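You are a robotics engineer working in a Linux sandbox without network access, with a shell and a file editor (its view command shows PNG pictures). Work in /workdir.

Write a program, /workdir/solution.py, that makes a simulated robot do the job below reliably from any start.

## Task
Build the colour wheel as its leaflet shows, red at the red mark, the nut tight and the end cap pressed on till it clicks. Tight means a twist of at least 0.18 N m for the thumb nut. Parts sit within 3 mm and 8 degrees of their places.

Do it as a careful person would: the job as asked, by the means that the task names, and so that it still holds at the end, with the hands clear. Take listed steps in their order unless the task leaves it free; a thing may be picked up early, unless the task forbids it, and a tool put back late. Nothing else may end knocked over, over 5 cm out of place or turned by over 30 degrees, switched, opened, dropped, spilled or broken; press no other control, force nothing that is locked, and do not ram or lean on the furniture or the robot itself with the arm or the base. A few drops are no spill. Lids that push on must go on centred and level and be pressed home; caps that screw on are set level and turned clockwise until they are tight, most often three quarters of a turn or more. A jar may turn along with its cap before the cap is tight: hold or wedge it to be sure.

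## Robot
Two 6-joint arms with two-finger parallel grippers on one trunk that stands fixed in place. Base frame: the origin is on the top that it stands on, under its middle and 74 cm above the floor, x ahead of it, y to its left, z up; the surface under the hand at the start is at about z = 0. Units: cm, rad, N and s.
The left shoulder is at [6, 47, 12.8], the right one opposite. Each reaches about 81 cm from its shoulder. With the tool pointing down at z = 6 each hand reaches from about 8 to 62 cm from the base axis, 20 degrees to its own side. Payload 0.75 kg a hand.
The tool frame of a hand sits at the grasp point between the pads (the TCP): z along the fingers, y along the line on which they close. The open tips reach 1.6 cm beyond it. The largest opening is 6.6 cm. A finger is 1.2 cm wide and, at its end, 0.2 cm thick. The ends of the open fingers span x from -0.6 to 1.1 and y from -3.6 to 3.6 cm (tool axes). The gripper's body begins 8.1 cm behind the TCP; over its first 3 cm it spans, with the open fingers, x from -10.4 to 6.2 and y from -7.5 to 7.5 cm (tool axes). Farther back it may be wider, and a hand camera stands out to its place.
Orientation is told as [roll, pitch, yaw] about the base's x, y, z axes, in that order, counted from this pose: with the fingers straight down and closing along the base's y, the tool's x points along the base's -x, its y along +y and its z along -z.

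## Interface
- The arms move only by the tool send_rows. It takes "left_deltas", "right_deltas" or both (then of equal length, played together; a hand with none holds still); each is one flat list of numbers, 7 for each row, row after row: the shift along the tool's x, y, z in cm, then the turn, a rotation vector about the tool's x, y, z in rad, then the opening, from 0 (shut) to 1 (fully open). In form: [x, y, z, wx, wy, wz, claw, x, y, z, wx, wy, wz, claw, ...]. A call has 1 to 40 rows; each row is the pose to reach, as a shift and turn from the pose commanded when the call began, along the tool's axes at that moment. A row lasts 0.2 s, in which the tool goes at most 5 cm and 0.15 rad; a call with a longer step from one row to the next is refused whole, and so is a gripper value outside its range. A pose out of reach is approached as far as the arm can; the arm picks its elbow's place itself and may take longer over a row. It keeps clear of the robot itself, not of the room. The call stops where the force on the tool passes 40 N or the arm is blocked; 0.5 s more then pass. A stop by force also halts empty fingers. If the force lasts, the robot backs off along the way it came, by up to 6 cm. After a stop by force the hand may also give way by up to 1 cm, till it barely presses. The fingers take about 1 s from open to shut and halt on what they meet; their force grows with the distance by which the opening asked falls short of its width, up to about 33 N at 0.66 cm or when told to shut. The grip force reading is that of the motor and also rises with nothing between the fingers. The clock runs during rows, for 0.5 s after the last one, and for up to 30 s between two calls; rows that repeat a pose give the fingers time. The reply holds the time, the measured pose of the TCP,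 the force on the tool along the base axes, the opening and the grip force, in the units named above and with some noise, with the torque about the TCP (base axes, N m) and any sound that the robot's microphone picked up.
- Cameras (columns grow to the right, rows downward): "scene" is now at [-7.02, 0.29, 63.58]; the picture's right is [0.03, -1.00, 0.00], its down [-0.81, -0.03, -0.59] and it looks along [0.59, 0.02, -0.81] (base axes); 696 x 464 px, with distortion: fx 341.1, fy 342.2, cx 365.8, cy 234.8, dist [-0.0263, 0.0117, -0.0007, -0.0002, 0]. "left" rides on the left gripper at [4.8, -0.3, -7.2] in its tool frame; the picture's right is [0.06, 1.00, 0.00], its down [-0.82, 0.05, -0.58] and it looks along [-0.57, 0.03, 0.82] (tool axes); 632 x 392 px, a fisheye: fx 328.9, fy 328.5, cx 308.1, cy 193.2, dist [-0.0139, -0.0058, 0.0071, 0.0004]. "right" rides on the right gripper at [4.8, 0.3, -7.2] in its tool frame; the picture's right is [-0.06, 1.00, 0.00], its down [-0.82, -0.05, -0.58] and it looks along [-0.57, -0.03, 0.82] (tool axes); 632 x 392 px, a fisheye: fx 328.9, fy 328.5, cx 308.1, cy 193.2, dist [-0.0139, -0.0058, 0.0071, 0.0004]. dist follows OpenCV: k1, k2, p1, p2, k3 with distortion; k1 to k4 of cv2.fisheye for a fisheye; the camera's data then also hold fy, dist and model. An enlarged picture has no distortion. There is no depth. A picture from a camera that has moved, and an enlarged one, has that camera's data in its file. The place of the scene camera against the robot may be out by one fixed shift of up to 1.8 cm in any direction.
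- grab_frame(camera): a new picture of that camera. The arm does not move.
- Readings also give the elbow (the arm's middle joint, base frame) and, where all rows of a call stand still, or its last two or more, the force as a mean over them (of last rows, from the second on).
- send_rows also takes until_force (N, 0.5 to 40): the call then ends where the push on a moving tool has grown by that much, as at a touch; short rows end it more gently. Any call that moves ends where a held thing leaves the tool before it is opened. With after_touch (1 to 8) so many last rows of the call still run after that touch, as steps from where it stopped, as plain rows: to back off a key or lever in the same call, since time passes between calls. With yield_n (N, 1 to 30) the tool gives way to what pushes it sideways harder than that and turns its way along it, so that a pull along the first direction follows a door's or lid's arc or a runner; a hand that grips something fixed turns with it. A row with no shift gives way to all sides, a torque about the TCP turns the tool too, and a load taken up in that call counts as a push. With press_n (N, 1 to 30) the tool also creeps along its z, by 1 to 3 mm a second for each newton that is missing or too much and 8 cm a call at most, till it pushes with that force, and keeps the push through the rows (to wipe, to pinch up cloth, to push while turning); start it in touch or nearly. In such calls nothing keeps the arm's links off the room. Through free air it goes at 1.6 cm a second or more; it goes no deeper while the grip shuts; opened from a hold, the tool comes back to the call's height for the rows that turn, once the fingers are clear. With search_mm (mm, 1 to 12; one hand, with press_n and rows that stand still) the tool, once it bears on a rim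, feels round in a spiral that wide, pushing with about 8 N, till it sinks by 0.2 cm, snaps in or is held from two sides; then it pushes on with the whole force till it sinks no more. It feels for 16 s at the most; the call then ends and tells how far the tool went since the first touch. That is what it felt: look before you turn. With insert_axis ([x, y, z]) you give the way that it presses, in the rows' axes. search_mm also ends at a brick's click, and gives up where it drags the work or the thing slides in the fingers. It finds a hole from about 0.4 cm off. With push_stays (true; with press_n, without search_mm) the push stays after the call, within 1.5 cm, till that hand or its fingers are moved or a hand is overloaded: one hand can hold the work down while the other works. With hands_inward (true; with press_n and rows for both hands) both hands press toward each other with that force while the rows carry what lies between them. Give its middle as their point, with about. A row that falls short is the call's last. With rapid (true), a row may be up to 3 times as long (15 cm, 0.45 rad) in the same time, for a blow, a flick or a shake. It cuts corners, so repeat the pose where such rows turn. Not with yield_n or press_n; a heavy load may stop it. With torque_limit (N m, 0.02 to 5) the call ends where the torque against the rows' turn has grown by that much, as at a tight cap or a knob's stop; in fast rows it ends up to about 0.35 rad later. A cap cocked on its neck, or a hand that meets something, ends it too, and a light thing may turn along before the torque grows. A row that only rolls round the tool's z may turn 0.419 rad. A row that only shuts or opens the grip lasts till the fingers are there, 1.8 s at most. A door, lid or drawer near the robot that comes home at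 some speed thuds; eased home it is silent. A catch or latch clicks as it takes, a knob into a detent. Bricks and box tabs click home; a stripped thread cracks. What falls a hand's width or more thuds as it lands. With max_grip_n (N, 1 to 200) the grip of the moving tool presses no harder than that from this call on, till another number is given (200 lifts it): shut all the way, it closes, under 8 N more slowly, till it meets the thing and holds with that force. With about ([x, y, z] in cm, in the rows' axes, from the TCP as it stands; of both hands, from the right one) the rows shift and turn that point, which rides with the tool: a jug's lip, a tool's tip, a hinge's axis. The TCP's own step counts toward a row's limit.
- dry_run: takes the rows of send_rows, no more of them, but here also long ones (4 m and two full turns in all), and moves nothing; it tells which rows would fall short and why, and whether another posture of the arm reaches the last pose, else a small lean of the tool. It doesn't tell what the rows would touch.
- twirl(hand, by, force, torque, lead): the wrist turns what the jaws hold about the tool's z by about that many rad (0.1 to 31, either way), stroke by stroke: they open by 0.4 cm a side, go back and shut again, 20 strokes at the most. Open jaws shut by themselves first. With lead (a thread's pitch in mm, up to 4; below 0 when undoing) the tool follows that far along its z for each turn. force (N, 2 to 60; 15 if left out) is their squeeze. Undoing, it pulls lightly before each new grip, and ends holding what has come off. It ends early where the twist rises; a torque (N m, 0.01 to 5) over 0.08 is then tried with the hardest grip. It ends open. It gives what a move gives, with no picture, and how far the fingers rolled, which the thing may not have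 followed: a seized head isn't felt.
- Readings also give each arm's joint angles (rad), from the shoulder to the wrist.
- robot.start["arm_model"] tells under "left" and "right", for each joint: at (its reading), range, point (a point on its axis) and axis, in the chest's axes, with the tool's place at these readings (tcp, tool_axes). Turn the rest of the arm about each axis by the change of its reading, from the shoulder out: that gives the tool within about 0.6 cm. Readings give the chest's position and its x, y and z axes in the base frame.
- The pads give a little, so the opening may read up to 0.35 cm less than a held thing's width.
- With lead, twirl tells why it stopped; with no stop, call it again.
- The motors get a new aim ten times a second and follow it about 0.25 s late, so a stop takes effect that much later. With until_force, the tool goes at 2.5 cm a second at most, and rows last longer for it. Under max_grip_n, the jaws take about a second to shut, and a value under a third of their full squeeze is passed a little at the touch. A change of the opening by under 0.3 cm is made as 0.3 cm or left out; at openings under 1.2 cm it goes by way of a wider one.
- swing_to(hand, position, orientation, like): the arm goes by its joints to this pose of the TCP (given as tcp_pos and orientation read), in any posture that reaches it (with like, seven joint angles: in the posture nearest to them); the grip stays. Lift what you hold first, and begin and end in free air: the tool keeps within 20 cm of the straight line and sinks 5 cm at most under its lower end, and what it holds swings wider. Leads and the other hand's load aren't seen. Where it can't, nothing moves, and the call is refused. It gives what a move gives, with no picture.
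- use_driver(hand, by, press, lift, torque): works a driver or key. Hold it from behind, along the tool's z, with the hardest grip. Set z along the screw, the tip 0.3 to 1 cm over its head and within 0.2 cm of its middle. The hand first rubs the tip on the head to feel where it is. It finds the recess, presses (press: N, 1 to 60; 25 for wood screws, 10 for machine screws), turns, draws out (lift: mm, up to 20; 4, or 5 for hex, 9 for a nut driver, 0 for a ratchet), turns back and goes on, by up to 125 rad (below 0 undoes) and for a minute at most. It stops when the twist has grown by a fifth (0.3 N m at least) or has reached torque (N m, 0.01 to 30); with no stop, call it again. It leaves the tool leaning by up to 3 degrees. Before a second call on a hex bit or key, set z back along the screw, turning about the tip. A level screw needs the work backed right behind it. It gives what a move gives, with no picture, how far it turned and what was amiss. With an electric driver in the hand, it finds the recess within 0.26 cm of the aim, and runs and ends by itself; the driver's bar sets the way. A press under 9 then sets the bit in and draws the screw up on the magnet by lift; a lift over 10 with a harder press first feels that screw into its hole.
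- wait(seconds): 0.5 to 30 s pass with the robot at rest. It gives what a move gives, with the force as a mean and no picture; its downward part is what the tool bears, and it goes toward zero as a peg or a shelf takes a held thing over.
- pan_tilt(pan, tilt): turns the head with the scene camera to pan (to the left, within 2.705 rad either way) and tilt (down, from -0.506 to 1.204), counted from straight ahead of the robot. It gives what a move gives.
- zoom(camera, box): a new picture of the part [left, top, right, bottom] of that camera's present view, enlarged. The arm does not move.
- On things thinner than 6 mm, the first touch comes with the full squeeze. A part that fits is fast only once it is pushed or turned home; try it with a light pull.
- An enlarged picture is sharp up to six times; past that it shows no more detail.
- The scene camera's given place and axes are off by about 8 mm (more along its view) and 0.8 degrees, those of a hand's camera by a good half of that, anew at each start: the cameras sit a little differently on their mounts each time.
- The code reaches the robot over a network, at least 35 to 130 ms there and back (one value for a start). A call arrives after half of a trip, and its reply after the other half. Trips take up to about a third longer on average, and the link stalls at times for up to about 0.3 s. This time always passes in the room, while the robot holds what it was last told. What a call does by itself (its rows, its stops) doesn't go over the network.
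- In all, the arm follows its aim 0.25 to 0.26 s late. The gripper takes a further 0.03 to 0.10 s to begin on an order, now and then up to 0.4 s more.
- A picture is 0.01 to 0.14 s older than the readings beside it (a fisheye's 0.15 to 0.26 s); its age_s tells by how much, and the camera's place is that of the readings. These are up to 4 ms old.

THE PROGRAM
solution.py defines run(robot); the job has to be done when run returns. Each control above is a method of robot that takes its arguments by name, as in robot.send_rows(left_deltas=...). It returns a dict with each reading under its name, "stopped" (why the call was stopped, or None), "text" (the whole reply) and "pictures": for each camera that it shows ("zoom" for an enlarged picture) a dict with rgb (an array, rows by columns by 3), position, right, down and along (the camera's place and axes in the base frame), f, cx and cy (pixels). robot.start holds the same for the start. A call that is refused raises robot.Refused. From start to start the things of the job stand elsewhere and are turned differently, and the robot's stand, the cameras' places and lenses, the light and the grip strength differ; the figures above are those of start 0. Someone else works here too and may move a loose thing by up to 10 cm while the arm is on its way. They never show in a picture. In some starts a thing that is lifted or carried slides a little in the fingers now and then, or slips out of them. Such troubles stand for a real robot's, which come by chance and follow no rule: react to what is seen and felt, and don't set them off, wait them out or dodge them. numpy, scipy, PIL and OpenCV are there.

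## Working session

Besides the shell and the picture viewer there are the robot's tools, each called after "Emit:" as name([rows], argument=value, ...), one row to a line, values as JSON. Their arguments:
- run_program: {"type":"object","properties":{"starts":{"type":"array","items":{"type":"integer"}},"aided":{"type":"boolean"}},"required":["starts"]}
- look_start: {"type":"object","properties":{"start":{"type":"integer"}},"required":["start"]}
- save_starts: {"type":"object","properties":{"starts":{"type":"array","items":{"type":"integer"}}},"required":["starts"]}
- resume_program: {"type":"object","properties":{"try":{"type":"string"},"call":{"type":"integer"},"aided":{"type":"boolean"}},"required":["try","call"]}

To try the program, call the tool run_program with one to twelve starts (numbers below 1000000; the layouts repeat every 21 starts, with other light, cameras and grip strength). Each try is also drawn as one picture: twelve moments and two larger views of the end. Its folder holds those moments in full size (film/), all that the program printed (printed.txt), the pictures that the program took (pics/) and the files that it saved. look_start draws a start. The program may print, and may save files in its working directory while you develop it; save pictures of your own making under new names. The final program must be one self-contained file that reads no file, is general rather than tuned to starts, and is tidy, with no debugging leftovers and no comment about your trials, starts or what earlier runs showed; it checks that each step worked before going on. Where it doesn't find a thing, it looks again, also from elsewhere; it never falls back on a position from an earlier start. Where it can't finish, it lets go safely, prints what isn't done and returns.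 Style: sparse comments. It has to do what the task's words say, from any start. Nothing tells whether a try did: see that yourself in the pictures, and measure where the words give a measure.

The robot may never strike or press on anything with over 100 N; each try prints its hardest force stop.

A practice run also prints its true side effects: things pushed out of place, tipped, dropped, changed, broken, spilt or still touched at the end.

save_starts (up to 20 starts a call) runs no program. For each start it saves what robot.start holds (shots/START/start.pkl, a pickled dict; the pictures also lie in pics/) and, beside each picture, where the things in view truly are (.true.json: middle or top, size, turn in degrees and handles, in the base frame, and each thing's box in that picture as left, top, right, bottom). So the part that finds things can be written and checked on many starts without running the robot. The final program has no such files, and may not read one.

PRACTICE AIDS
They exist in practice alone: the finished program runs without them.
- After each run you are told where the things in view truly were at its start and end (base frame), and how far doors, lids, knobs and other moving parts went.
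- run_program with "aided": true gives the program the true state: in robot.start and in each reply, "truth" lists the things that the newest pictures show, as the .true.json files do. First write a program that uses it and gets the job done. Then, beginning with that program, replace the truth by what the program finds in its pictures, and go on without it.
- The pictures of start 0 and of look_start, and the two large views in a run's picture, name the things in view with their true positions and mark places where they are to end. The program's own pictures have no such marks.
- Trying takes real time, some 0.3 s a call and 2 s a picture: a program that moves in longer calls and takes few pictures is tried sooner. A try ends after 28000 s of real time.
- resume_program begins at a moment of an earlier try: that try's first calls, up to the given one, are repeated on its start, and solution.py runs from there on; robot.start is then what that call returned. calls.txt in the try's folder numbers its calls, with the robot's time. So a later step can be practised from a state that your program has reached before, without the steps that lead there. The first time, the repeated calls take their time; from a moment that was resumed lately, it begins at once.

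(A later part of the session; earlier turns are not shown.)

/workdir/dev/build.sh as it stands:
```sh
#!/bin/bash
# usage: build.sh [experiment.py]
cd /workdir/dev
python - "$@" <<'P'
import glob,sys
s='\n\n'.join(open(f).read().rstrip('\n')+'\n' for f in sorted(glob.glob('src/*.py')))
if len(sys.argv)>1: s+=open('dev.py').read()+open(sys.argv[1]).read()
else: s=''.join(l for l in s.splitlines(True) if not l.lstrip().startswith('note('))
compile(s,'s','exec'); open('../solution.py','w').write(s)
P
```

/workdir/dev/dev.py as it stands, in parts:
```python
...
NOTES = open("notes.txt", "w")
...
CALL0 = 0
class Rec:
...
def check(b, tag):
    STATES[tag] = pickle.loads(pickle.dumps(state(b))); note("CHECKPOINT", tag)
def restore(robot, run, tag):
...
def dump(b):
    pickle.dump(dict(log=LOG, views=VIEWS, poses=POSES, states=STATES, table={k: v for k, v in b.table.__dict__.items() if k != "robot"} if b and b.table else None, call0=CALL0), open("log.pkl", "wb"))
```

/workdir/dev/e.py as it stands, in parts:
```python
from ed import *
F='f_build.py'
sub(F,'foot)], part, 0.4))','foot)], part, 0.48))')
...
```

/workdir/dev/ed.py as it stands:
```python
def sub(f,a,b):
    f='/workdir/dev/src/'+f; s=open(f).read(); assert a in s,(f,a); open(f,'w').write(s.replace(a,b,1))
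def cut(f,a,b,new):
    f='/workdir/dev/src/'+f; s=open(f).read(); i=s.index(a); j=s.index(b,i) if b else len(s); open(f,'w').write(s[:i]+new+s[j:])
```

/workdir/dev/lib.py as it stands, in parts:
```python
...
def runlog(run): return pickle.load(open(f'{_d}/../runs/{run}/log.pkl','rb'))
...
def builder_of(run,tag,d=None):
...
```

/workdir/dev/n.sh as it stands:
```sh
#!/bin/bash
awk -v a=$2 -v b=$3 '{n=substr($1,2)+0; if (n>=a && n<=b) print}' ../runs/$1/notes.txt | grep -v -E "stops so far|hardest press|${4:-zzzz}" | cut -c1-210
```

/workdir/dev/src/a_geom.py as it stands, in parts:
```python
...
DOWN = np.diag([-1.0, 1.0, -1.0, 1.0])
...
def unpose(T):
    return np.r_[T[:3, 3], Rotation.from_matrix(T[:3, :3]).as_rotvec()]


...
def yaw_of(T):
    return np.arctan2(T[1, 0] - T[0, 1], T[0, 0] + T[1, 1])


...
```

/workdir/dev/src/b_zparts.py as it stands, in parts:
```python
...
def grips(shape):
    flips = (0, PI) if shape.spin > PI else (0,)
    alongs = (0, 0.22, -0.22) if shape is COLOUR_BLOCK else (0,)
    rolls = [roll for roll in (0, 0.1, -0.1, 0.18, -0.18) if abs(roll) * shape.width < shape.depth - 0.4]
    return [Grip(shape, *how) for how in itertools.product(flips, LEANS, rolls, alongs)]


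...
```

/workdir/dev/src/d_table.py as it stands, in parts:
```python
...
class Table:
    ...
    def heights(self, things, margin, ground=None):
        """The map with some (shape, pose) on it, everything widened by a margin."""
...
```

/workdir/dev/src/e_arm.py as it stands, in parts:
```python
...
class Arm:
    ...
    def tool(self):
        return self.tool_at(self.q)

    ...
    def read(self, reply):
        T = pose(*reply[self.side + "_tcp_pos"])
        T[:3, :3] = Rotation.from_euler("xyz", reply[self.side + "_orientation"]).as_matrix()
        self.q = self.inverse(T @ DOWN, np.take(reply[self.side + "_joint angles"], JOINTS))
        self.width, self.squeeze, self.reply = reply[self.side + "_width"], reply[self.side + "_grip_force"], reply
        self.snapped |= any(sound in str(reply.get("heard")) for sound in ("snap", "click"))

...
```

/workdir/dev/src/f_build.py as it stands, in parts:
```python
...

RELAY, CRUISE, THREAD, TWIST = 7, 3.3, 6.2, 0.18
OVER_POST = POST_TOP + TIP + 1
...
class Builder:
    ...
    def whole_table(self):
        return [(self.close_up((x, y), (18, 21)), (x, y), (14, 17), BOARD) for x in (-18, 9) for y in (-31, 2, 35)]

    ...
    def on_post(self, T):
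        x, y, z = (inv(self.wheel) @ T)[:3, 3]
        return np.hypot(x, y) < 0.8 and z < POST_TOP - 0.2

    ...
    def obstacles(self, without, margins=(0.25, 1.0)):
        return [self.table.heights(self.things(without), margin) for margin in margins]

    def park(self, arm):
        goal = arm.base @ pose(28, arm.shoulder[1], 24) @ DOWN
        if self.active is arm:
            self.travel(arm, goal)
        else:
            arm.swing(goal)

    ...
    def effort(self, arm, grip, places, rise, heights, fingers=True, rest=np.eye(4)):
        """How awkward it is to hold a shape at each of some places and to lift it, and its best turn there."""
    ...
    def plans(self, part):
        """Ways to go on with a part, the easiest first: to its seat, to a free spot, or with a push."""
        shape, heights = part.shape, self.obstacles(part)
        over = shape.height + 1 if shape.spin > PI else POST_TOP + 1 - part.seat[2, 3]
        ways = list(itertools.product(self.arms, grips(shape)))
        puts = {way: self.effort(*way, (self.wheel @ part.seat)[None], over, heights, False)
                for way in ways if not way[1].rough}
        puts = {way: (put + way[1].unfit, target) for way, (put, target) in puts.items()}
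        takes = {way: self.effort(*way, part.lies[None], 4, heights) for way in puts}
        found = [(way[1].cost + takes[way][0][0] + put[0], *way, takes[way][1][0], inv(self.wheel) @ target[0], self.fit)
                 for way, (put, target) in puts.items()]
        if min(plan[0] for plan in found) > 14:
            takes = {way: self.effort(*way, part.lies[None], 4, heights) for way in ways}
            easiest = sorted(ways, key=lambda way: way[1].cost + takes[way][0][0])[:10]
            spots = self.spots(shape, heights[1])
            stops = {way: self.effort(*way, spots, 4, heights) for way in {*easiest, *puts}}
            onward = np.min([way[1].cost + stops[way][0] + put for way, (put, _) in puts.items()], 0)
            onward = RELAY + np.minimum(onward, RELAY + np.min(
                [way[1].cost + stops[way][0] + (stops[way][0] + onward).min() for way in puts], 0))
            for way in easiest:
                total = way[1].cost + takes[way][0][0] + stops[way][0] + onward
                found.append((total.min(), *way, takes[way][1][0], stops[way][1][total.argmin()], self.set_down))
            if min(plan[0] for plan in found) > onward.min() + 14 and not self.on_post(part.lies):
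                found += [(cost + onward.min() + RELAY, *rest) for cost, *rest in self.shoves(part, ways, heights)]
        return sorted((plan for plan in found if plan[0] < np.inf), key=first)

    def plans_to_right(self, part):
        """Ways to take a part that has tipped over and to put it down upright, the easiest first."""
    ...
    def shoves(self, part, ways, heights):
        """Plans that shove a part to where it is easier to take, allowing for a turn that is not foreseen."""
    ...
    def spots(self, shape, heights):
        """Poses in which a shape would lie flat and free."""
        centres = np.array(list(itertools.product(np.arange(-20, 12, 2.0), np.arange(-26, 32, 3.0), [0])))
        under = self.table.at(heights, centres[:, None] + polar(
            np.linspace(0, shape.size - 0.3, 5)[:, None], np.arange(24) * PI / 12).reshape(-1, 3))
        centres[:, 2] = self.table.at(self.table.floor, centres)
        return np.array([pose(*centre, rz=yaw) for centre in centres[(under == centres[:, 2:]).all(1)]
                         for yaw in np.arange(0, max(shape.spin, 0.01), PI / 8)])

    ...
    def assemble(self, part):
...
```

```bash
cd /workdir/dev; cat > x2.py <<'P'
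def run(robot):
    global CALL0
    b = restore(Rec(robot), "026_start16", 7); CALL0 = 294
    try:
        for a in b.arms: a.read(robot.start)
        b.parts[8].lies = None; b.parts[8].upset = True
        for i in (8,):
            b.assemble(b.parts[i]); check(b, i)
        b.park(b.active); b.whole_table()
    except Exception:
        traceback.print_exc(file=NOTES)
    dump(b); NOTES.flush()
P
./build.sh x2.py
```

```text
(no output)
```

Emit:
resume_program(try="026_start16", call=294)

```text
start 16: the program ran to its end; ended at 1252 s after 307 calls; force stops 0; side effects: none; picture: runs/030_start16/film.png
truly, at the start (base frame, cm): red colour block middle [13.0, -9.2, 0.8], turned -173.0 degrees; orange colour block middle [34.4, -43.5, 1.7], turned -7.0 degrees; yellow colour block middle [19.5, 11.9, 1.4], turned 158.0 degrees; green colour block middle [49.2, 25.0, 1.7], turned 89.0 degrees; teal colour block middle [33.5, -28.7, 1.7], turned -82.0 degrees; blue colour block middle [20.0, 24.2, 1.5], turned 97.0 degrees; purple colour block middle [14.5, -21.7, 0.8], turned -156.0 degrees; pink colour block middle [33.5, 31.3, 1.7], turned -95.0 degrees; white shade block middle [41.9, 17.3, 2.3], turned -96.0 degrees; grey shade block middle [48.2, -45.9, 2.3], turned -146.0 degrees; black shade block middle [45.5, 37.2, 2.3], turned 179.0 degrees; brown shade block middle [41.9, -26.7, 2.3], turned -83.0 degrees; wooden hub middle [47.8, 13.1, 2.8], turned -177.0 degrees; pointer middle [49.2, -4.7, 1.3], turned -87.0 degrees; steel collar middle [43.0, 10.0, 1.3], turned 43.0 degrees; thumb nut middle [49.7, -22.1, 1.6], turned 96.0 degrees
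truly, at the end (base frame, cm): red colour block middle [39.5, -4.7, 3.5], turned -90.0 degrees; orange colour block middle [37.3, -9.7, 3.5], turned -136.0 degrees; yellow colour block middle [32.2, -11.8, 3.5], turned 180.0 degrees; green colour block middle [27.1, -9.7, 3.5], turned 135.0 degrees; teal colour block middle [25.0, -4.6, 3.5], turned 89.0 degrees; blue colour block middle [27.1, 0.5, 3.5], turned 44.0 degrees; purple colour block middle [32.3, 2.6, 3.5], turned 0.0 degrees; pink colour block middle [37.3, 0.5, 3.5], turned -45.0 degrees; white shade block middle [29.9, -30.5, 2.3], turned 45.0 degrees; grey shade block middle [48.2, -45.9, 2.3], turned -146.0 degrees; black shade block middle [45.5, 37.2, 2.3], turned 179.0 degrees; brown shade block middle [41.9, -26.7, 2.3], turned -83.0 degrees; wooden hub middle [48.5, 12.9, 2.8], turned -178.0 degrees; pointer middle [49.2, -4.7, 1.3], turned -87.0 degrees; steel collar middle [43.0, 10.0, 1.3], turned 43.0 degrees; thumb nut middle [49.7, -22.1, 1.6], turned 96.0 degrees
```

```bash
cd /workdir/dev; ./n.sh 030_start16 0 9999 "miss|way" | head -150; tail -5 ../runs/030_start16/notes.txt
```

```text
#297 follow [ 0.03  0.19  0.05  0.28 -0.05 -0.16] 0.82
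#303 found white block 0.9 [ 15.09  19.48  -0.35 -78.68 -51.8   57.1 ]
#304 plan white block 22.57 left [ -1.52  -2.63   1.35  86.84 -27.86 -27.86] [ 12.55  20.41  -0.31 -62.02  83.54 -85.46] [ 10.   22.   -1.8   0.    0.  -67.5] set_down 30.27
#307 found white block 0.97 [ 12.47  20.41  -0.32 -61.39  82.9  -86.39]
#309 close [ 12.43  20.47  -0.35 -61.54  82.82 -86.26] 0.92 0.92
#312 at grip [ 0.01 -0.19  0.25  0.51 -0.23  0.07] 1.9
#313 width 2.62 33.4
#317 hold [ 0.07  0.01  0.08 -0.54  0.91 -0.15] 0.93 54
#319 set down [-0.1  -0.06 -0.05 -0.14  0.38  0.19] 3.6
#323 plan white block 16.91 left [ -0.64   4.29   2.     0.     0.   -11.36] [  9.89  22.08  -1.8    0.17   0.44 -67.48] [  6.41  17.22  -1.82   0.15   0.46 -73.62] None 31.82
#326 follow [ 0.03  0.19  0.04  0.3  -0.19 -0.11] 0.81
#332 found white block 0.9 [ 14.01  23.58  -0.26 -55.91 -82.64  80.92]
#333 plan white block 2.6 left [   1.3    -2.47    1.35  -33.    107.91 -107.91] [ 14.01  23.58  -0.26 -55.91 -82.64  80.92] [ 10.   22.   -1.8   0.    0.  180. ] set_down 26.34
#336 found white block 0.98 [ 14.05  23.61  -0.32 -56.12 -84.12  80.01]
#338 close [ 14.04  23.63  -0.31 -56.2  -84.29  80.  ] 0.97 0.98
#341 at grip [ 0.02  0.03  0.08 -0.05  0.17 -0.01] 2.5
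#342 width 2.62 33.3
#346 hold [0.04 0.14 0.04 0.37 0.34 0.95] 0.94 49
#348 set down [-0.02  0.15 -0.1   0.67  0.39  1.12] 3.8
#352 plan white block 17.61 left [  0.15  -3.99   2.     0.     0.   134.58] [   9.99   21.92   -1.8     1.49   -0.45 -179.07] [   8.97   18.24   -1.8     1.28   -0.61 -161.27] None 26.58
#355 follow [ 0.03  0.19  0.06  0.35 -0.03 -0.12] 0.81
#361 found white block 0.9 [   9.72   21.66   -1.83   -0.34    0.38 -160.75]
#362 plan white block 17.04 left [ -4.39  -3.47   2.     0.     0.   157.08] [   9.72   21.66   -1.83   -0.34    0.38 -160.75] [   5.61   17.38   -1.83   -0.29    0.39 -149.98] None 29.31
#368 at grip [-0.05  0.06  0.08 -0.13  0.08 -0.08] 2.5
#374 follow [ 0.04  0.19  0.04  0.31 -0.1  -0.1 ] 0.82
#380 found white block 0.87 [   8.18   17.98   -1.81   -0.64    0.23 -150.36]
#381 plan white block 17.65 left [-5.63  0.13  2.    0.    0.   89.58] [   8.18   17.98   -1.81   -0.64    0.23 -150.36] [   3.9    14.11   -1.78   -0.73    0.13 -169.46] None 32.7
#388 at grip [-0.15 -0.08  0.06  0.11 -0.04 -0.03] 1.0
#394 follow [-0.    0.19  0.1   0.36  0.02 -0.1 ] 0.81
#400 found white block 0.89 [   4.24   15.49   -1.84    0.69    0.35 -177.14]
#401 plan white block 18.71 left [ -0.67  -4.05   2.     0.     0.   135.42] [   4.24   15.49   -1.84    0.69    0.35 -177.14] [  4.94  13.29  -1.84  -0.61  -0.42 168.48] None 27.2
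#409 at grip [ 0.24 -0.01  0.15 -0.01  0.6  -0.02] 0.7
#415 follow [-0.02  0.2   0.13  0.41  0.07 -0.12] 0.8
#421 found white block 0.9 [  4.92  13.48  -1.82  -0.75  -0.31 167.09]
#422 plan white block 20.59 left [  5.3   -0.29   2.     0.     0.   135.42] [  4.92  13.48  -1.82  -0.75  -0.31 167.09] [  7.04  12.18  -1.8   -0.77  -0.29 170.04] None 27.88
#427 at grip [ 0.07  0.04 -0.01 -0.07  0.01  0.37] 2.0
#433 follow [ 0.01  0.2   0.09  0.45 -0.09 -0.08] 0.82
#439 found white block 0.89 [   6.9    12.21   -1.81    0.59   -0.05 -172.96]
#440 plan white block 21.13 left [  -4.68    1.09    2.     -0.     -0.   -130.27] [   6.9    12.21   -1.81    0.59   -0.05 -172.96] [   4.71   13.15   -1.82    0.55   -0.1  -162.91] None 35.95
#449 at grip [-0.09  0.15  0.02 -0.18 -0.19  0.2 ] 1.0
#455 follow [-0.1   0.22  0.27  0.69  0.23 -0.1 ] 0.8
#461 found white block 0.83 [   4.77   12.59   -1.64   -0.32   -0.29 -156.23]
#462 plan white block 20.64 left [ -3.92   2.43   2.     0.     0.   131.69] [   4.77   12.59   -1.64   -0.32   -0.29 -156.23] [   2.46   13.43   -1.63   -0.32   -0.26 -150.54] None 35.89
#469 at grip [ 0.02 -0.11 -0.    0.25  0.2  -0.04] -0.3
#475 follow [-0.08  0.22  0.22  0.63  0.17 -0.07] 0.8
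#481 found white block 0.89 [   2.93   13.32   -1.61    0.34   -0.31 -139.07]
#482 plan white block 20.66 left [ -1.38   4.     2.     0.     0.   123.64] [   2.93   13.32   -1.61    0.34   -0.31 -139.07] [   0.54   14.03   -1.62    0.35   -0.3  -140.85] None 35.22
#489 at grip [ 0.09  0.01  0.04 -0.18  0.4   0.04] -0.3
#495 follow [-0.01  0.2   0.11  0.41 -0.01 -0.09] 0.81
#501 found white block 0.85 [   1.44   14.08   -1.81   -0.05    0.02 -139.6 ]
#502 plan white block 20.11 left [-4.35  2.39  2.    0.    0.   86.69] [   1.44   14.08   -1.81   -0.05    0.02 -139.6 ] [  -1.03   14.22   -1.81   -0.04    0.02 -133.91] None 31.56
#509 at grip [ 0.03 -0.07  0.04  0.28  0.33  0.09] -0.4
#515 follow [ 0.01  0.19  0.07  0.41 -0.12 -0.03] 0.81
#521 found white block 0.86 [  -0.62   14.04   -1.68    0.5     0.12 -120.43]
#522 plan white block 20.16 left [-0.65  3.86  2.    0.    0.   33.64] [  -0.62   14.04   -1.68    0.5     0.12 -120.43] [  -3.12   13.96   -1.69    0.5     0.12 -122.21] None 31.85
#529 at grip [-0.03  0.06  0.09 -0.13  0.25  0.1 ] 1.6
#535 follow [ 0.01  0.19  0.09  0.42 -0.07 -0.04] 0.81
#541 found white block 0.91 [  -2.55   14.57   -1.82   -0.65    0.36 -126.01]
#542 plan white block 19.57 left [-5.28  1.91  2.    0.    0.   57.36] [  -2.55   14.57   -1.82   -0.65    0.36 -126.01] [  -4.15   13.9    -1.8    -0.53    0.44 -103.73] None 26.99
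#549 at grip [ 0.04 -0.05  0.03 -0.04  0.02 -0.02] 2.4
#555 follow [ 0.04  0.19  0.05  0.46 -0.09 -0.06] 0.82
#561 found white block 0.89 [  -3.6    14.01   -1.81    0.      0.07 -110.86]
#562 plan white block 19.67 left [-4.07  2.26  2.    0.    0.   64.19] [  -3.6    14.01   -1.81    0.      0.07 -110.86] [  -5.83   12.95   -1.81    0.01    0.07 -105.17] None 26.24
#568 at grip [ 0.08 -0.04  0.16  0.05  0.21  0.01] 1.8
#574 follow [ 0.04  0.19  0.05  0.47 -0.22 -0.05] 0.81
#580 found white block 0.88 [ -5.39  13.03  -1.59   0.78  -0.87 -93.21]
#583 plan white block 15.51 right [ -0.06   0.     3.43  17.97  -0.   179.1 ] [ -5.39  13.03  -1.59   0.78  -0.87 -93.21] [  -2.   -26.    -1.8   -0.    -0.  -135. ] set_down 39.95
#586 found white block 0.98 [ -5.3   13.08  -1.87  -0.53   0.05 -92.99]
#588 close [ -5.28  13.05  -1.86  -0.42  -0.18 -92.94] 0.96 1.0
#592 at grip [-0.08  0.22  0.1  -0.01 -0.23 -0.53] -1.2
#593 width 3.14 32.3
#597 hold [ 0.05 -0.02  0.07  0.11 -0.27 -1.26] 0.97 116
#599 set down [ 0.05 -0.03 -0.01 -0.08  0.07  0.52] 12.0
Traceback (most recent call last):
  File "solution.py", line 1913, in run
    b.assemble(b.parts[i]); check(b, i)
    ~~~~~~~~~~^^^^^^^^^^^^
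  File "solution.py", line 1788, in assemble
    raise Trouble(f"the {part.name} could not be fitted")
<run_path>.Trouble: the white block could not be fitted
    b.assemble(b.parts[i]); check(b, i)
    ~~~~~~~~~~^^^^^^^^^^^^
  File "solution.py", line 1788, in assemble
    raise Trouble(f"the {part.name} could not be fitted")
<run_path>.Trouble: the white block could not be fitted
```

View /workdir/runs/030_start16/film.png

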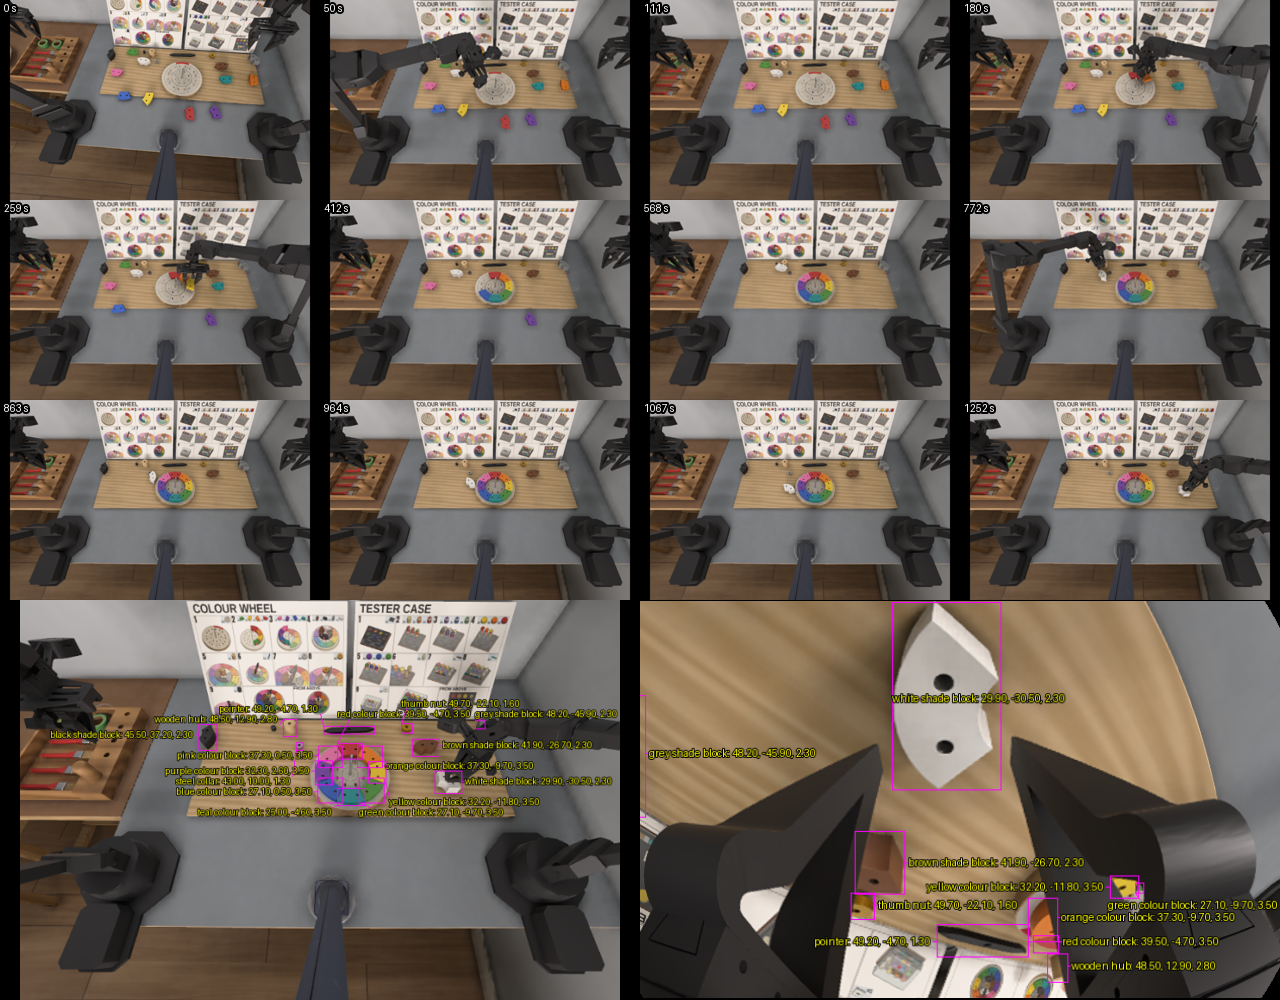

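```bash
cd /workdir/dev; export OMP_NUM_THREADS=1 OPENBLAS_NUM_THREADS=1; cat p1.py; cat > p3.py <<'P'
from lib import *
for run in sys.argv[1:]:
    run=os.path.basename(run); d=runlog(run)
    for i in (8,9,10,11):
        if i-1 not in d['states']: continue
        b=builder_of(run,i-1,d); p=b.parts[i]
        if p.lies is None: continue
        t=time.time(); pl=b.plans(p); out=''
        for kind in (b.fit,b.set_down,None):
            x=next((x for x in pl if x[5]==kind),None)
            if x: out+=f' | {kind and kind.__name__} {x[0]:.1f} {x[1].side[0]} g{x[2].cost:.1f} ->{x[4][:2,3].round(0)} {np.degrees(yaw_of(x[4])):.0f}'
        print(run,p.name[:5],p.lies[:2,3].round(0),f'{np.degrees(yaw_of(p.lies)):.0f}',out,f'{time.time()-t:.1f}s',flush=True)
P
python p3.py ../runs/02[456]*
```

```text
from lib import *
import time
Ts=pickle.load(open('/workdir/dev/scene_T.pkl','rb'))
def world(s):
    d=pickle.load(open(f'../shots/{s}/start.pkl','rb')); v=View(d['pictures']['scene']); T=Ts[s]
    b=Builder(types.SimpleNamespace(start=d,Refused=ValueError)); W=pose(32.2,.3 if s in (0,4,9,13) else -4.7,2.7)
    v.pose=inv(T); v.white=bare_face(v,T); b.table=Table(v,inv(W),[a.shoulder for a in b.arms])
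    for a in b.arms: a.base=inv(W)
    tr={t['name']:t for t in json.load(open(f'../shots/{s}/pics/000_scene.true.json'))['things']}
    for p in b.parts:
        t=[t for n,t in tr.items() if p.name.split()[0] in n.split()]
        if not t: p.lies=pose(17.5,23,BOARD); continue
        t=t[0]; c=t['centre']; p.lies=inv(W)@pose(c[0],c[1],c[2]-p.shape.height/2,rz=np.radians(t['yaw']))
        if t['tilt']>2:
            R=pose(ry=-np.radians(t['tilt'])) if c[0]<25 else pose(rx=-np.sign(c[1])*np.radians(t['tilt']))
            p.lies=inv(W)@pose(*c)@R@pose(z=-p.shape.height/2,rz=np.radians(t['yaw']))
        elif c[2]-p.shape.height/2>.6: p.lies[2,3]=BOARD
        else: p.lies[2,3]=TABLE
    return b
if __name__=='__main__':
  for s in map(int,sys.argv[1:]):
    b=world(s); t0=time.time(); msg=''
    for p in b.parts:
        for k in range(4):
            pl=b.plans(p)
            if not pl: msg+=f'\n   !!{p.name} {unpose(p.lies)}'; break
            cost,arm,g,src,tgt,then=pl[0]; final=then==b.fit
            if not final or cost>9: msg+=f" [{p.name.split()[0]} {cost:.0f} {arm.side[0]} {np.degrees(tilt_of(g.tool@DOWN)):.0f}{'P' if then is None else 'R' if g.rough else ''}"+('' if final else f' ->{tgt[0,3]:.0f},{tgt[1,3]:.0f}')+']'
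            if final: break
            p.lies=tgt
        p.lies=None; b.placed.append(p)
    print(s,round(time.time()-t0),np.ravel(b.table.spans),msg,flush=True)
024_start17 white [11. 20.] -18  | fit 66.8 l g2.1 ->[ 4. -0.] -90 | set_down 17.0 l g0.0 ->[-8. 13.] 23 1.0s
024_start17 grey  [ 17. -33.] 99  | fit 2.7 r g0.0 ->[ 0. -4.] -180 0.0s
024_start17 black [13. 43.] -85  | fit 5.3 l g0.0 ->[-4. -0.] 90 0.0s
024_start17 brown [ 10. -22.] -83  | fit 3.2 r g0.0 ->[-0.  4.] 0 0.0s
024_start2 white [10. 22.] -96  | fit 67.1 l g2.1 ->[4. 0.] -90 | set_down 22.6 l g4.3 ->[-16.  -5.] -135 0.8s
024_start2 grey  [ 14. -28.] 159  | fit 2.7 r g0.0 ->[ 0. -4.] -180 0.0s
024_start2 black [ 7. 44.] -141  | fit 4.9 l g0.0 ->[-4. -0.] 90 0.0s
024_start2 brown [  9. -17.] 116  | fit 3.3 r g0.0 ->[-0.  4.] 0 0.0s
024_start6 white [10. 22.] -96  | fit 65.9 l g2.1 ->[4. 0.] -90 | set_down 25.8 l g0.0 ->[-8. 16.] -90 | None 17.8 l g1.8 ->[11. 16.] -115 6.5s
024_start6 grey  [ 19. -37.] -75  | fit 3.3 r g0.0 ->[ 0. -4.] -180 0.0s
024_start6 black [ 7. 30.] 149  | fit 3.4 l g0.0 ->[-4. -0.] 90 0.0s
024_start6 brown [ 10. -22.] -83  | fit 3.3 r g0.0 ->[-0.  4.] 0 0.0s
024_start9 white [ 3. 21.] 127  | fit 4.4 l g0.0 ->[4. 0.] -90 0.0s
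024_start9 grey  [ 13. -37.] -46  | fit 3.0 r g0.0 ->[ 0. -4.] -180 0.0s
024_start9 black [10. 35.] -86  | fit 3.1 l g0.0 ->[-4. -0.] 90 0.0s
024_start9 brown [ 11. -20.] -118  | fit 5.3 r g0.0 ->[-0.  4.] 0 0.0s
025_start10 white [12. 22.] -90  | fit 66.6 l g2.1 ->[4. 0.] -90 | set_down 24.9 l g0.0 ->[-8. 13.] -90 | None 16.9 l g1.8 ->[ 8. 17.] -70 2.6s
025_start10 grey  [ 11. -32.] 71  | fit 2.7 r g0.0 ->[ 0. -4.] -180 0.0s
025_start10 black [15. 41.] -141  | fit 4.9 l g0.0 ->[-4. -0.] 90 0.0s
025_start10 brown [ 10. -22.] -83  | fit 3.3 r g0.0 ->[-0.  4.] 0 0.0s
025_start11 white [10. 19.] -29  | fit 67.5 l g4.3 ->[ 4. -0.] -90 | set_down 18.0 l g0.0 ->[-8. 13.] 23 0.9s
025_start11 grey  [ 12. -35.] 40  | fit 2.8 r g0.0 ->[ 0. -4.] -180 0.0s
025_start11 black [18. 35.] -74  | fit 6.2 l g0.0 ->[-4. -0.] 90 0.0s
025_start11 brown [ 10. -18.] -52  | fit 3.2 r g0.0 ->[-0.  4.] 0 0.0s
025_start12 white [ 9. 15.] 13  | fit 66.5 l g2.1 ->[4. 0.] -90 | set_down 17.9 l g0.0 ->[-8. 13.] 112 0.9s
025_start12 grey  [ 13. -37.] -145  | fit 2.6 r g0.0 ->[ 0. -4.] -180 0.0s
025_start12 black [15. 43.] 169  | fit 6.2 l g0.0 ->[-4. -0.] 90 0.0s
025_start12 brown [ 10. -19.] -96  | fit 3.3 r g0.0 ->[-0.  4.] 0 0.0s
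025_start15 white [ 4. 15.] 6  | fit 67.3 l g2.1 ->[4. 0.] -90 | set_down 27.1 l g0.0 ->[-6. 16.] -90 | None 19.1 l g0.8 ->[ 3. 14.] -17 2.7s
025_start15 grey  [ 15. -29.] 2  | fit 2.9 r g0.0 ->[ 0. -4.] -180 0.0s
025_start15 black [14. 40.] -126  | fit 4.9 l g0.0 ->[-4. -0.] 90 0.0s
025_start15 brown [ 16. -22.] -76  | fit 3.6 r g0.0 ->[-0.  4.] 0 0.0s
025_start23 white [10. 22.] -96  | fit 66.8 l g2.1 ->[4. 0.] -90 | set_down 22.7 l g4.3 ->[-16.  -5.] -135 0.7s
025_start23 grey  [ 14. -28.] 159  | fit 2.7 r g0.0 ->[ 0. -4.] -180 0.0s
025_start23 black [ 7. 44.] -141  | fit 5.2 l g0.0 ->[-4. -0.] 90 0.0s
025_start23 brown [  9. -17.] 116  | fit 3.3 r g0.0 ->[-0.  4.] 0 0.0s
026_start13 white [10. 22.] -96  | fit 3.6 l g0.0 ->[4. 0.] -90 0.0s
026_start13 grey  [ 17. -40.] -129  | fit 3.6 r g0.0 ->[ 0. -4.] -180 0.0s
026_start13 black [12. 33.] -72  | fit 3.1 l g0.0 ->[-4. -0.] 90 0.0s
026_start13 brown [ 12. -21.] 28  | fit 66.1 r g2.1 ->[-0.  4.] 0 | set_down 15.2 r g0.0 ->[ -2. -26.] -45 0.8s
026_start14 white [10. 16.] -60  | fit 67.5 l g4.3 ->[4. 0.] -90 | set_down 25.0 l g0.0 ->[-8. 13.] -90 | None 18.0 l g1.8 ->[ 5. 13.] -56 2.2s
026_start14 grey  [ 15. -37.] -169  | fit 2.8 r g0.0 ->[ 0. -4.] -180 0.0s
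026_start14 black [10. 35.] -86  | fit 3.8 l g0.0 ->[-4. -0.] 90 0.0s
026_start14 brown [ 10. -22.] -83  | fit 3.5 r g0.0 ->[-0.  4.] 0 0.0s
026_start16 white [10. 22.] -96  | fit 66.9 l g2.1 ->[4. 0.] -90 | set_down 27.0 l g0.0 ->[-6. 16.] -90 | None 17.1 l g1.8 ->[ 7. 18.] -62 2.6s
026_start18 white [17. -4.] -171  | fit 65.8 r g2.1 ->[4. 0.] -90 | set_down 14.7 r g2.1 ->[ -2. -26.] -135 0.6s
026_start18 grey  [ 13. -39.] -40  | fit 2.8 r g0.0 ->[ 0. -4.] -180 0.0s
026_start18 black [ 1. 26.] -88  | fit 4.8 l g0.0 ->[-4. -0.] 90 0.0s
026_start18 brown [  8. -19.] -89  | fit 3.5 r g0.0 ->[-0.  4.] 0 0.0s
026_start19 white [ 3. 19.] -132  | fit 66.6 l g2.1 ->[ 4. -0.] -90 | set_down 26.1 l g0.0 ->[-8. 16.] -90 | None 17.3 l g1.2 ->[ 2. 15.] -127 2.9s
026_start19 grey  [ 14. -37.] -124  | fit 2.7 r g0.0 ->[ 0. -4.] -180 0.0s
026_start19 black [15. 31.] -68  | fit 3.9 l g0.0 ->[-4. -0.] 90 0.0s
026_start19 brown [ 10. -22.] -83  | fit 3.3 r g0.0 ->[0. 4.] 0 0.0s
026_start8 white [12. 16.] -83  | fit 66.7 l g2.1 ->[4. 0.] -90 | set_down 19.4 l g2.1 ->[-8. 13.] -67 1.2s
026_start8 grey  [ 12. -32.] -67  | fit 2.5 r g0.0 ->[ 0. -4.] -180 0.0s
026_start8 black [17. 38.] -151  | fit 6.5 l g0.0 ->[-4. -0.] 90 0.0s
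026_start8 brown [ 10. -22.] -83  | fit 3.2 r g0.0 ->[-0.  4.] 0 0.0s
```

```bash
cd /workdir/dev; export OMP_NUM_THREADS=1 OPENBLAS_NUM_THREADS=1; cat > e1.py <<'P'
from ed import *
cut('f_build.py','''        if min(plan[0] for plan in found) > 14:
            takes''','''        return sorted((plan for plan in found if plan[0] < np.inf), key=first)

    def plans_to_right''','''        if min(map(first, found)) > 14:
            takes = {way: self.effort(*way, part.lies[None], 4, heights) for way in ways}
            easiest = sorted(ways, key=lambda way: way[1].cost + takes[way][0][0])[:10]
            spots = self.spots(shape, heights[1])
            stops = {way: self.effort(*way, spots, 4, heights) for way in {*easiest, *puts}}
            onward = np.min([way[1].cost + stops[way][0] + put for way, (put, _) in puts.items()], 0)
            onward = RELAY + np.minimum(onward, RELAY + np.min(
                [way[1].cost + stops[way][0] + (stops[way][0] + onward).min() for way in puts], 0))
            for way in easiest:
                total = way[1].cost + takes[way][0][0] + stops[way][0] + onward
                found.append((total.min(), *way, takes[way][1][0], stops[way][1][total.argmin()], self.set_down))
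            best, take = min(map(first, found)), easiest[0][1].cost + takes[easiest[0]][0][0]
            if (take > 12 or best == np.inf) and not self.on_post(part.lies):
                after = best - take if best < np.inf else 0
                found += [(SHOVE + cost + after, *rest) for cost, *rest in self.shoves(part, ways, heights)]
''')
sub('f_build.py','RELAY, CRUISE, THREAD, TWIST = 7, 3.3, 6.2, 0.18','RELAY, SHOVE = 7, 5\nCRUISE, THREAD, TWIST = 3.3, 6.2, 0.18')
P
python e1.py; grep -n "def plans(" -A32 src/f_build.py | tail -12; python p3.py ../runs/02[456]* | grep -E "white|set_down"; python p1.py $(seq 0 19)
```

```text
303-                found.append((total.min(), *way, takes[way][1][0], stops[way][1][total.argmin()], self.set_down))
304-            best, take = min(map(first, found)), easiest[0][1].cost + takes[easiest[0]][0][0]
305-            if (take > 12 or best == np.inf) and not self.on_post(part.lies):
306-                after = best - take if best < np.inf else 0
307-                found += [(SHOVE + cost + after, *rest) for cost, *rest in self.shoves(part, ways, heights)]
308-        return sorted((plan for plan in found if plan[0] < np.inf), key=first)
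309-
310-    def plans_to_right(self, part):
311-        """Ways to take a part that has tipped over and to put it down upright, the easiest first."""
312-        shape, heights, found = part.shape, self.obstacles(part), []
313-        places = np.array([part.lies, part.lies @ shape.reversed])
314-        takes = {way: self.effort(*way, places, 4, heights) for way in itertools.product(self.arms, rightings(shape))}
024_start17 white [11. 20.] -18  | fit 66.8 l g2.1 ->[ 4. -0.] -90 | set_down 17.0 l g0.0 ->[-8. 13.] 23 1.0s
024_start2 white [10. 22.] -96  | fit 67.1 l g2.1 ->[4. 0.] -90 | set_down 22.6 l g4.3 ->[-16.  -5.] -135 0.8s
024_start6 white [10. 22.] -96  | fit 65.9 l g2.1 ->[4. 0.] -90 | set_down 25.8 l g0.0 ->[-8. 16.] -90 0.7s
024_start9 white [ 3. 21.] 127  | fit 4.4 l g0.0 ->[4. 0.] -90 0.0s
025_start10 white [12. 22.] -90  | fit 66.6 l g2.1 ->[4. 0.] -90 | set_down 24.9 l g0.0 ->[-8. 13.] -90 0.9s
025_start11 white [10. 19.] -29  | fit 67.5 l g4.3 ->[ 4. -0.] -90 | set_down 18.0 l g0.0 ->[-8. 13.] 23 0.9s
025_start12 white [ 9. 15.] 13  | fit 66.5 l g2.1 ->[4. 0.] -90 | set_down 17.9 l g0.0 ->[-8. 13.] 112 1.0s
025_start15 white [ 4. 15.] 6  | fit 67.3 l g2.1 ->[4. 0.] -90 | set_down 27.1 l g0.0 ->[-6. 16.] -90 0.9s
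025_start23 white [10. 22.] -96  | fit 66.8 l g2.1 ->[4. 0.] -90 | set_down 22.7 l g4.3 ->[-16.  -5.] -135 0.8s
026_start13 white [10. 22.] -96  | fit 3.6 l g0.0 ->[4. 0.] -90 0.0s
026_start13 brown [ 12. -21.] 28  | fit 66.1 r g2.1 ->[-0.  4.] 0 | set_down 15.2 r g0.0 ->[ -2. -26.] -45 0.8s
026_start14 white [10. 16.] -60  | fit 67.5 l g4.3 ->[4. 0.] -90 | set_down 25.0 l g0.0 ->[-8. 13.] -90 0.7s
026_start16 white [10. 22.] -96  | fit 66.9 l g2.1 ->[4. 0.] -90 | set_down 27.0 l g0.0 ->[-6. 16.] -90 0.9s
026_start18 white [17. -4.] -171  | fit 65.8 r g2.1 ->[4. 0.] -90 | set_down 14.7 r g2.1 ->[ -2. -26.] -135 0.6s
026_start19 white [ 3. 19.] -132  | fit 66.6 l g2.1 ->[ 4. -0.] -90 | set_down 26.1 l g0.0 ->[-8. 16.] -90 0.8s
026_start8 white [12. 16.] -83  | fit 66.7 l g2.1 ->[4. 0.] -90 | set_down 19.4 l g2.1 ->[-8. 13.] -67 0.9s
0 2 [ 20.5  53.5 -42.   42.5]  [yellow 20 l 20 ->-8,-14] [purple 17 r 20]
1 5 [ 20.5  53.5 -47.   37. ]  [red 21 r 10R ->-6,-26] [yellow 17 l 0 ->-8,13] [green 16 l 0 ->-8,13] [blue 20 l 20R ->-2,31] [white 18 l 0 ->-8,13]
2 10 [ 20.5  53.5 -47.   37.5]  [yellow 26 l 26R ->-8,13] [blue 37 l 33P ->-30,31] [blue 26 l 36R ->2,31] [purple 12 r 20] [white 18 l 0 ->-8,13] [pointer 17 r 6R ->-2,-26]
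3 3 [ 20.5  53.5 -47.   37.5]  [yellow 25 l 20R ->-8,13] [green 17 l 0 ->-8,13] [white 18 l 0 ->-8,13]
4 0 [ 20.5  53.5 -42.   42.5]  [yellow 10 l 20] [purple 10 r 20] [pink 11 l 20]
5 2 [ 20.5  53.5 -47.   37.5]  [yellow 20 l 11 ->-8,13] [white 19 l 0 ->-8,13]
6 7 [ 20.5  53.5 -47.   35. ]  [yellow 21 l 6R ->-8,13] [blue 20 r 20 ->-8,-26] [purple 25 r 14P ->-8,-37] [purple 23 r 11] [white 18 l 0 ->-8,13]
7 10 [ 20.5  53.5 -46.5  37.5]  [red 33 r 14P ->-10,-37] [red 18 r 20R ->-6,-26] [yellow 16 l 0 ->-8,13] [purple 36 r 33P ->-20,-12] [white 18 l 0 ->-8,13]
8 2 [ 20.5  53.5 -46.5  37.5]  [yellow 16 l 0 ->-8,13] [white 19 l 0 ->-8,13]
9 5 [ 20.5  53.5 -42.   42.5]  [yellow 12 l 11] [blue 33 l 26P ->-17,32] [blue 16 l 20] [purple 20 r 20 ->-8,13] [pointer 11 l 20]
10 5 [ 20.5  53.5 -47.   37.5]  [yellow 16 l 0 ->-8,13] [blue 25 l 15R ->-4,31] [white 18 l 0 ->-8,13]
11 3 [ 20.5  53.5 -47.   37.5]  [red 18 r 11R ->-6,-20] [yellow 16 l 0 ->-8,13] [white 18 l 0 ->-8,13]
12 2 [ 20.5  53.5 -47.   37.5]  [yellow 18 l 0 ->-8,13] [white 18 l 0 ->-8,13]
13 0 [ 20.5  53.5 -42.   42.5]  [yellow 10 l 20] [purple 10 r 20] [pointer 13 l 20]
14 3 [ 20.5  53.5 -47.   37.5]  [red 22 r 26R ->-4,-23] [yellow 16 l 0 ->-8,13] [white 18 l 0 ->-8,13]
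15 7 [ 20.5  53.5 -47.   37.5]  [yellow 16 l 0 ->-8,13] [blue 21 l 20R ->-6,31] [purple 32 r 33P ->-10,-29] [purple 12 r 11] [white 18 l 0 ->-8,13]
16 2 [ 20.5  53.5 -47.   37. ]  [red 10 r 11] [yellow 19 l 11 ->-8,13] [white 18 l 0 ->-8,13]
17 10 [ 20.5  53.5 -47.   37.5]  [red 22 r 10R ->-6,-26] [yellow 16 l 0 ->-8,13] [white 18 l 0 ->-8,13] [pointer 31 l 32R ->0,31]
18 2 [ 20.5  53.5 -47.   37.5]  [red 22 r 26R ->-6,-23] [yellow 19 l 11 ->-8,13] [purple 9 r 20]
19 5 [ 20.5  53.5 -46.5  37.5]  [red 22 r 26R ->-6,-26] [yellow 16 l 0 ->-8,13] [green 10 l 11] [blue 14 l 0R ->-6,31] [purple 19 r 20] [white 18 l 0 ->-8,13]
```

```bash
cd /workdir/dev; export OMP_NUM_THREADS=1 OPENBLAS_NUM_THREADS=1; python - <<'P'
from ed import *
sub('f_build.py','np.arange(-20, 12, 2.0), np.arange(-26, 32, 3.0)','np.arange(-20, 12, 1.5), np.arange(-26, 32, 1.5)')
P
python p3.py ../runs/02[456]* | grep -E "set_down"; python - <<'P'
from lib import *
b=builder_of('026_start16',7); p=b.parts[8]
for k in range(4):
    pl=b.plans(p); cost,arm,g,src,tgt,then=pl[0]; print(cost,arm.side,unpose(g.tool@DOWN),unpose(tgt),then.__name__)
    if then==b.fit: break
    p.lies=tgt
P
```

```text
024_start17 white [11. 20.] -18  | fit 66.8 l g2.1 ->[ 4. -0.] -90 | set_down 17.0 l g0.0 ->[-8. 13.] 23 2.3s
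024_start2 white [10. 22.] -96  | fit 67.1 l g2.1 ->[4. 0.] -90 | set_down 24.8 l g0.0 ->[-8. 13.] -90 1.6s
024_start6 white [10. 22.] -96  | fit 65.9 l g2.1 ->[4. 0.] -90 | set_down 24.8 l g0.0 ->[-6. 14.] -90 1.5s
025_start10 white [12. 22.] -90  | fit 66.6 l g2.1 ->[4. 0.] -90 | set_down 24.9 l g0.0 ->[-8. 13.] -90 2.3s
025_start11 white [10. 19.] -29  | fit 67.5 l g4.3 ->[ 4. -0.] -90 | set_down 18.0 l g0.0 ->[-8. 13.] 23 2.1s
025_start12 white [ 9. 15.] 13  | fit 66.5 l g2.1 ->[4. 0.] -90 | set_down 17.9 l g0.0 ->[-8. 13.] 112 2.3s
025_start15 white [ 4. 15.] 6  | fit 67.3 l g2.1 ->[4. 0.] -90 | set_down 25.7 l g0.0 ->[-6. 14.] -90 2.1s
025_start23 white [10. 22.] -96  | fit 66.8 l g2.1 ->[4. 0.] -90 | set_down 24.9 l g0.0 ->[-8. 13.] -90 1.6s
026_start13 brown [ 12. -21.] 28  | fit 66.1 r g2.1 ->[-0.  4.] 0 | set_down 15.2 r g0.0 ->[ -2. -26.] -45 1.9s
026_start14 white [10. 16.] -60  | fit 67.5 l g4.3 ->[4. 0.] -90 | set_down 25.0 l g0.0 ->[-8. 13.] -90 1.5s
026_start16 white [10. 22.] -96  | fit 66.9 l g2.1 ->[4. 0.] -90 | set_down 25.6 l g0.0 ->[-6. 14.] -90 2.2s
026_start18 white [17. -4.] -171  | fit 65.8 r g2.1 ->[4. 0.] -90 | set_down 14.7 r g2.1 ->[ -2. -26.] -135 1.4s
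026_start19 white [ 3. 19.] -132  | fit 66.6 l g2.1 ->[ 4. -0.] -90 | set_down 25.0 l g0.0 ->[-6. 14.] -90 2.3s
026_start8 white [12. 16.] -83  | fit 66.7 l g2.1 ->[4. 0.] -90 | set_down 19.4 l g2.1 ->[-8. 13.] -67 2.8s
25.623910618291372 left [0.3 0.  3.3 0.  0.  0. ] [-6.5   14.5   -1.8   -0.    -0.    -1.571] set_down
25.673347304044395 left [0.3 0.  3.3 0.  0.  0. ] [-6.5   14.5   -1.8   -0.    -0.    -1.571] set_down
25.673347304044395 left [0.3 0.  3.3 0.  0.  0. ] [-6.5   14.5   -1.8   -0.    -0.    -1.571] set_down
25.673347304044395 left [0.3 0.  3.3 0.  0.  0. ] [-6.5   14.5   -1.8   -0.    -0.    -1.571] set_down
```

```bash
cd /workdir/dev; export OMP_NUM_THREADS=1 OPENBLAS_NUM_THREADS=1; python - <<'P'
from lib import *
for run in ('026_start16','025_start11'):
  b=builder_of(run,7); p=b.parts[8]; shape=p.shape; H=b.obstacles(p); sp=b.spots(shape,H[1]); print(unpose(b.wheel), b.table.spans, unpose(inv(b.arms[0].base)))
  near=sp[(abs(sp[:,0,3]+7)<4)&(abs(sp[:,1,3]-13)<3)]
  print(sorted({tuple(x) for x in near[:,:2,3].round(1).tolist()}))
  for arm in b.arms:
    for g in grips(shape):
        if g.cost==0:
            print(arm.side, np.degrees(yaw_of(g.tool@DOWN)), 'take',b.effort(arm,g,p.lies[None],4,H)[0], 'put', b.effort(arm,g,(b.wheel@p.seat)[None],3.7,H,False)[0])
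            s=sp[(abs(sp[:,0,3]+8)<.1)&(abs(sp[:,1,3]-13)<.1)]; print('   ', b.effort(arm,g,s,4,H)[0].round(1))
P
```

```text
[ 0.035  0.122 -0.134  0.005 -0.001 -0.004] [(np.float64(20.0), np.float64(53.0)), (np.float64(-46.0), np.float64(38.5))] [31.368 -3.97   2.704 -0.002  0.001  0.018]
[(-8.0, 14.5), (-6.5, 14.5)]
right 0.0 take [inf] put [2.421]
    []
right 180.0 take [inf] put [1.948]
    []
left 0.0 take [1.14] put [inf]
    []
left 180.0 take [1.329] put [inf]
    []
[ 0.068  0.006 -0.039  0.004 -0.004  0.001] [(np.float64(20.5), np.float64(53.5)), (np.float64(-47.0), np.float64(37.5))] [32.016 -4.674  2.687 -0.004 -0.006  0.002]
[(-8.0, 13.0), (-8.0, 14.5), (-6.5, 14.5), (-5.0, 14.5)]
right 0.0 take [inf] put [2.396]
    [inf inf inf inf inf inf inf inf inf 6.5 6.6 inf 7.6 6.4 inf inf]
right 180.0 take [inf] put [1.885]
    [inf 6.5 6.6 inf 7.6 6.4 inf inf inf inf inf inf inf inf inf inf]
left 0.0 take [1.291] put [inf]
    [1.3 1.4 1.4 1.7 2.1 inf 2.9 1.8 1.6 1.4 1.4 1.3 1.3 1.3 1.3 1.3]
left 180.0 take [4.886] put [inf]
    [1.6 1.4 1.4 1.3 1.3 1.3 1.3 1.3 1.3 1.4 1.4 1.7 2.1 inf 2.9 1.8]
```

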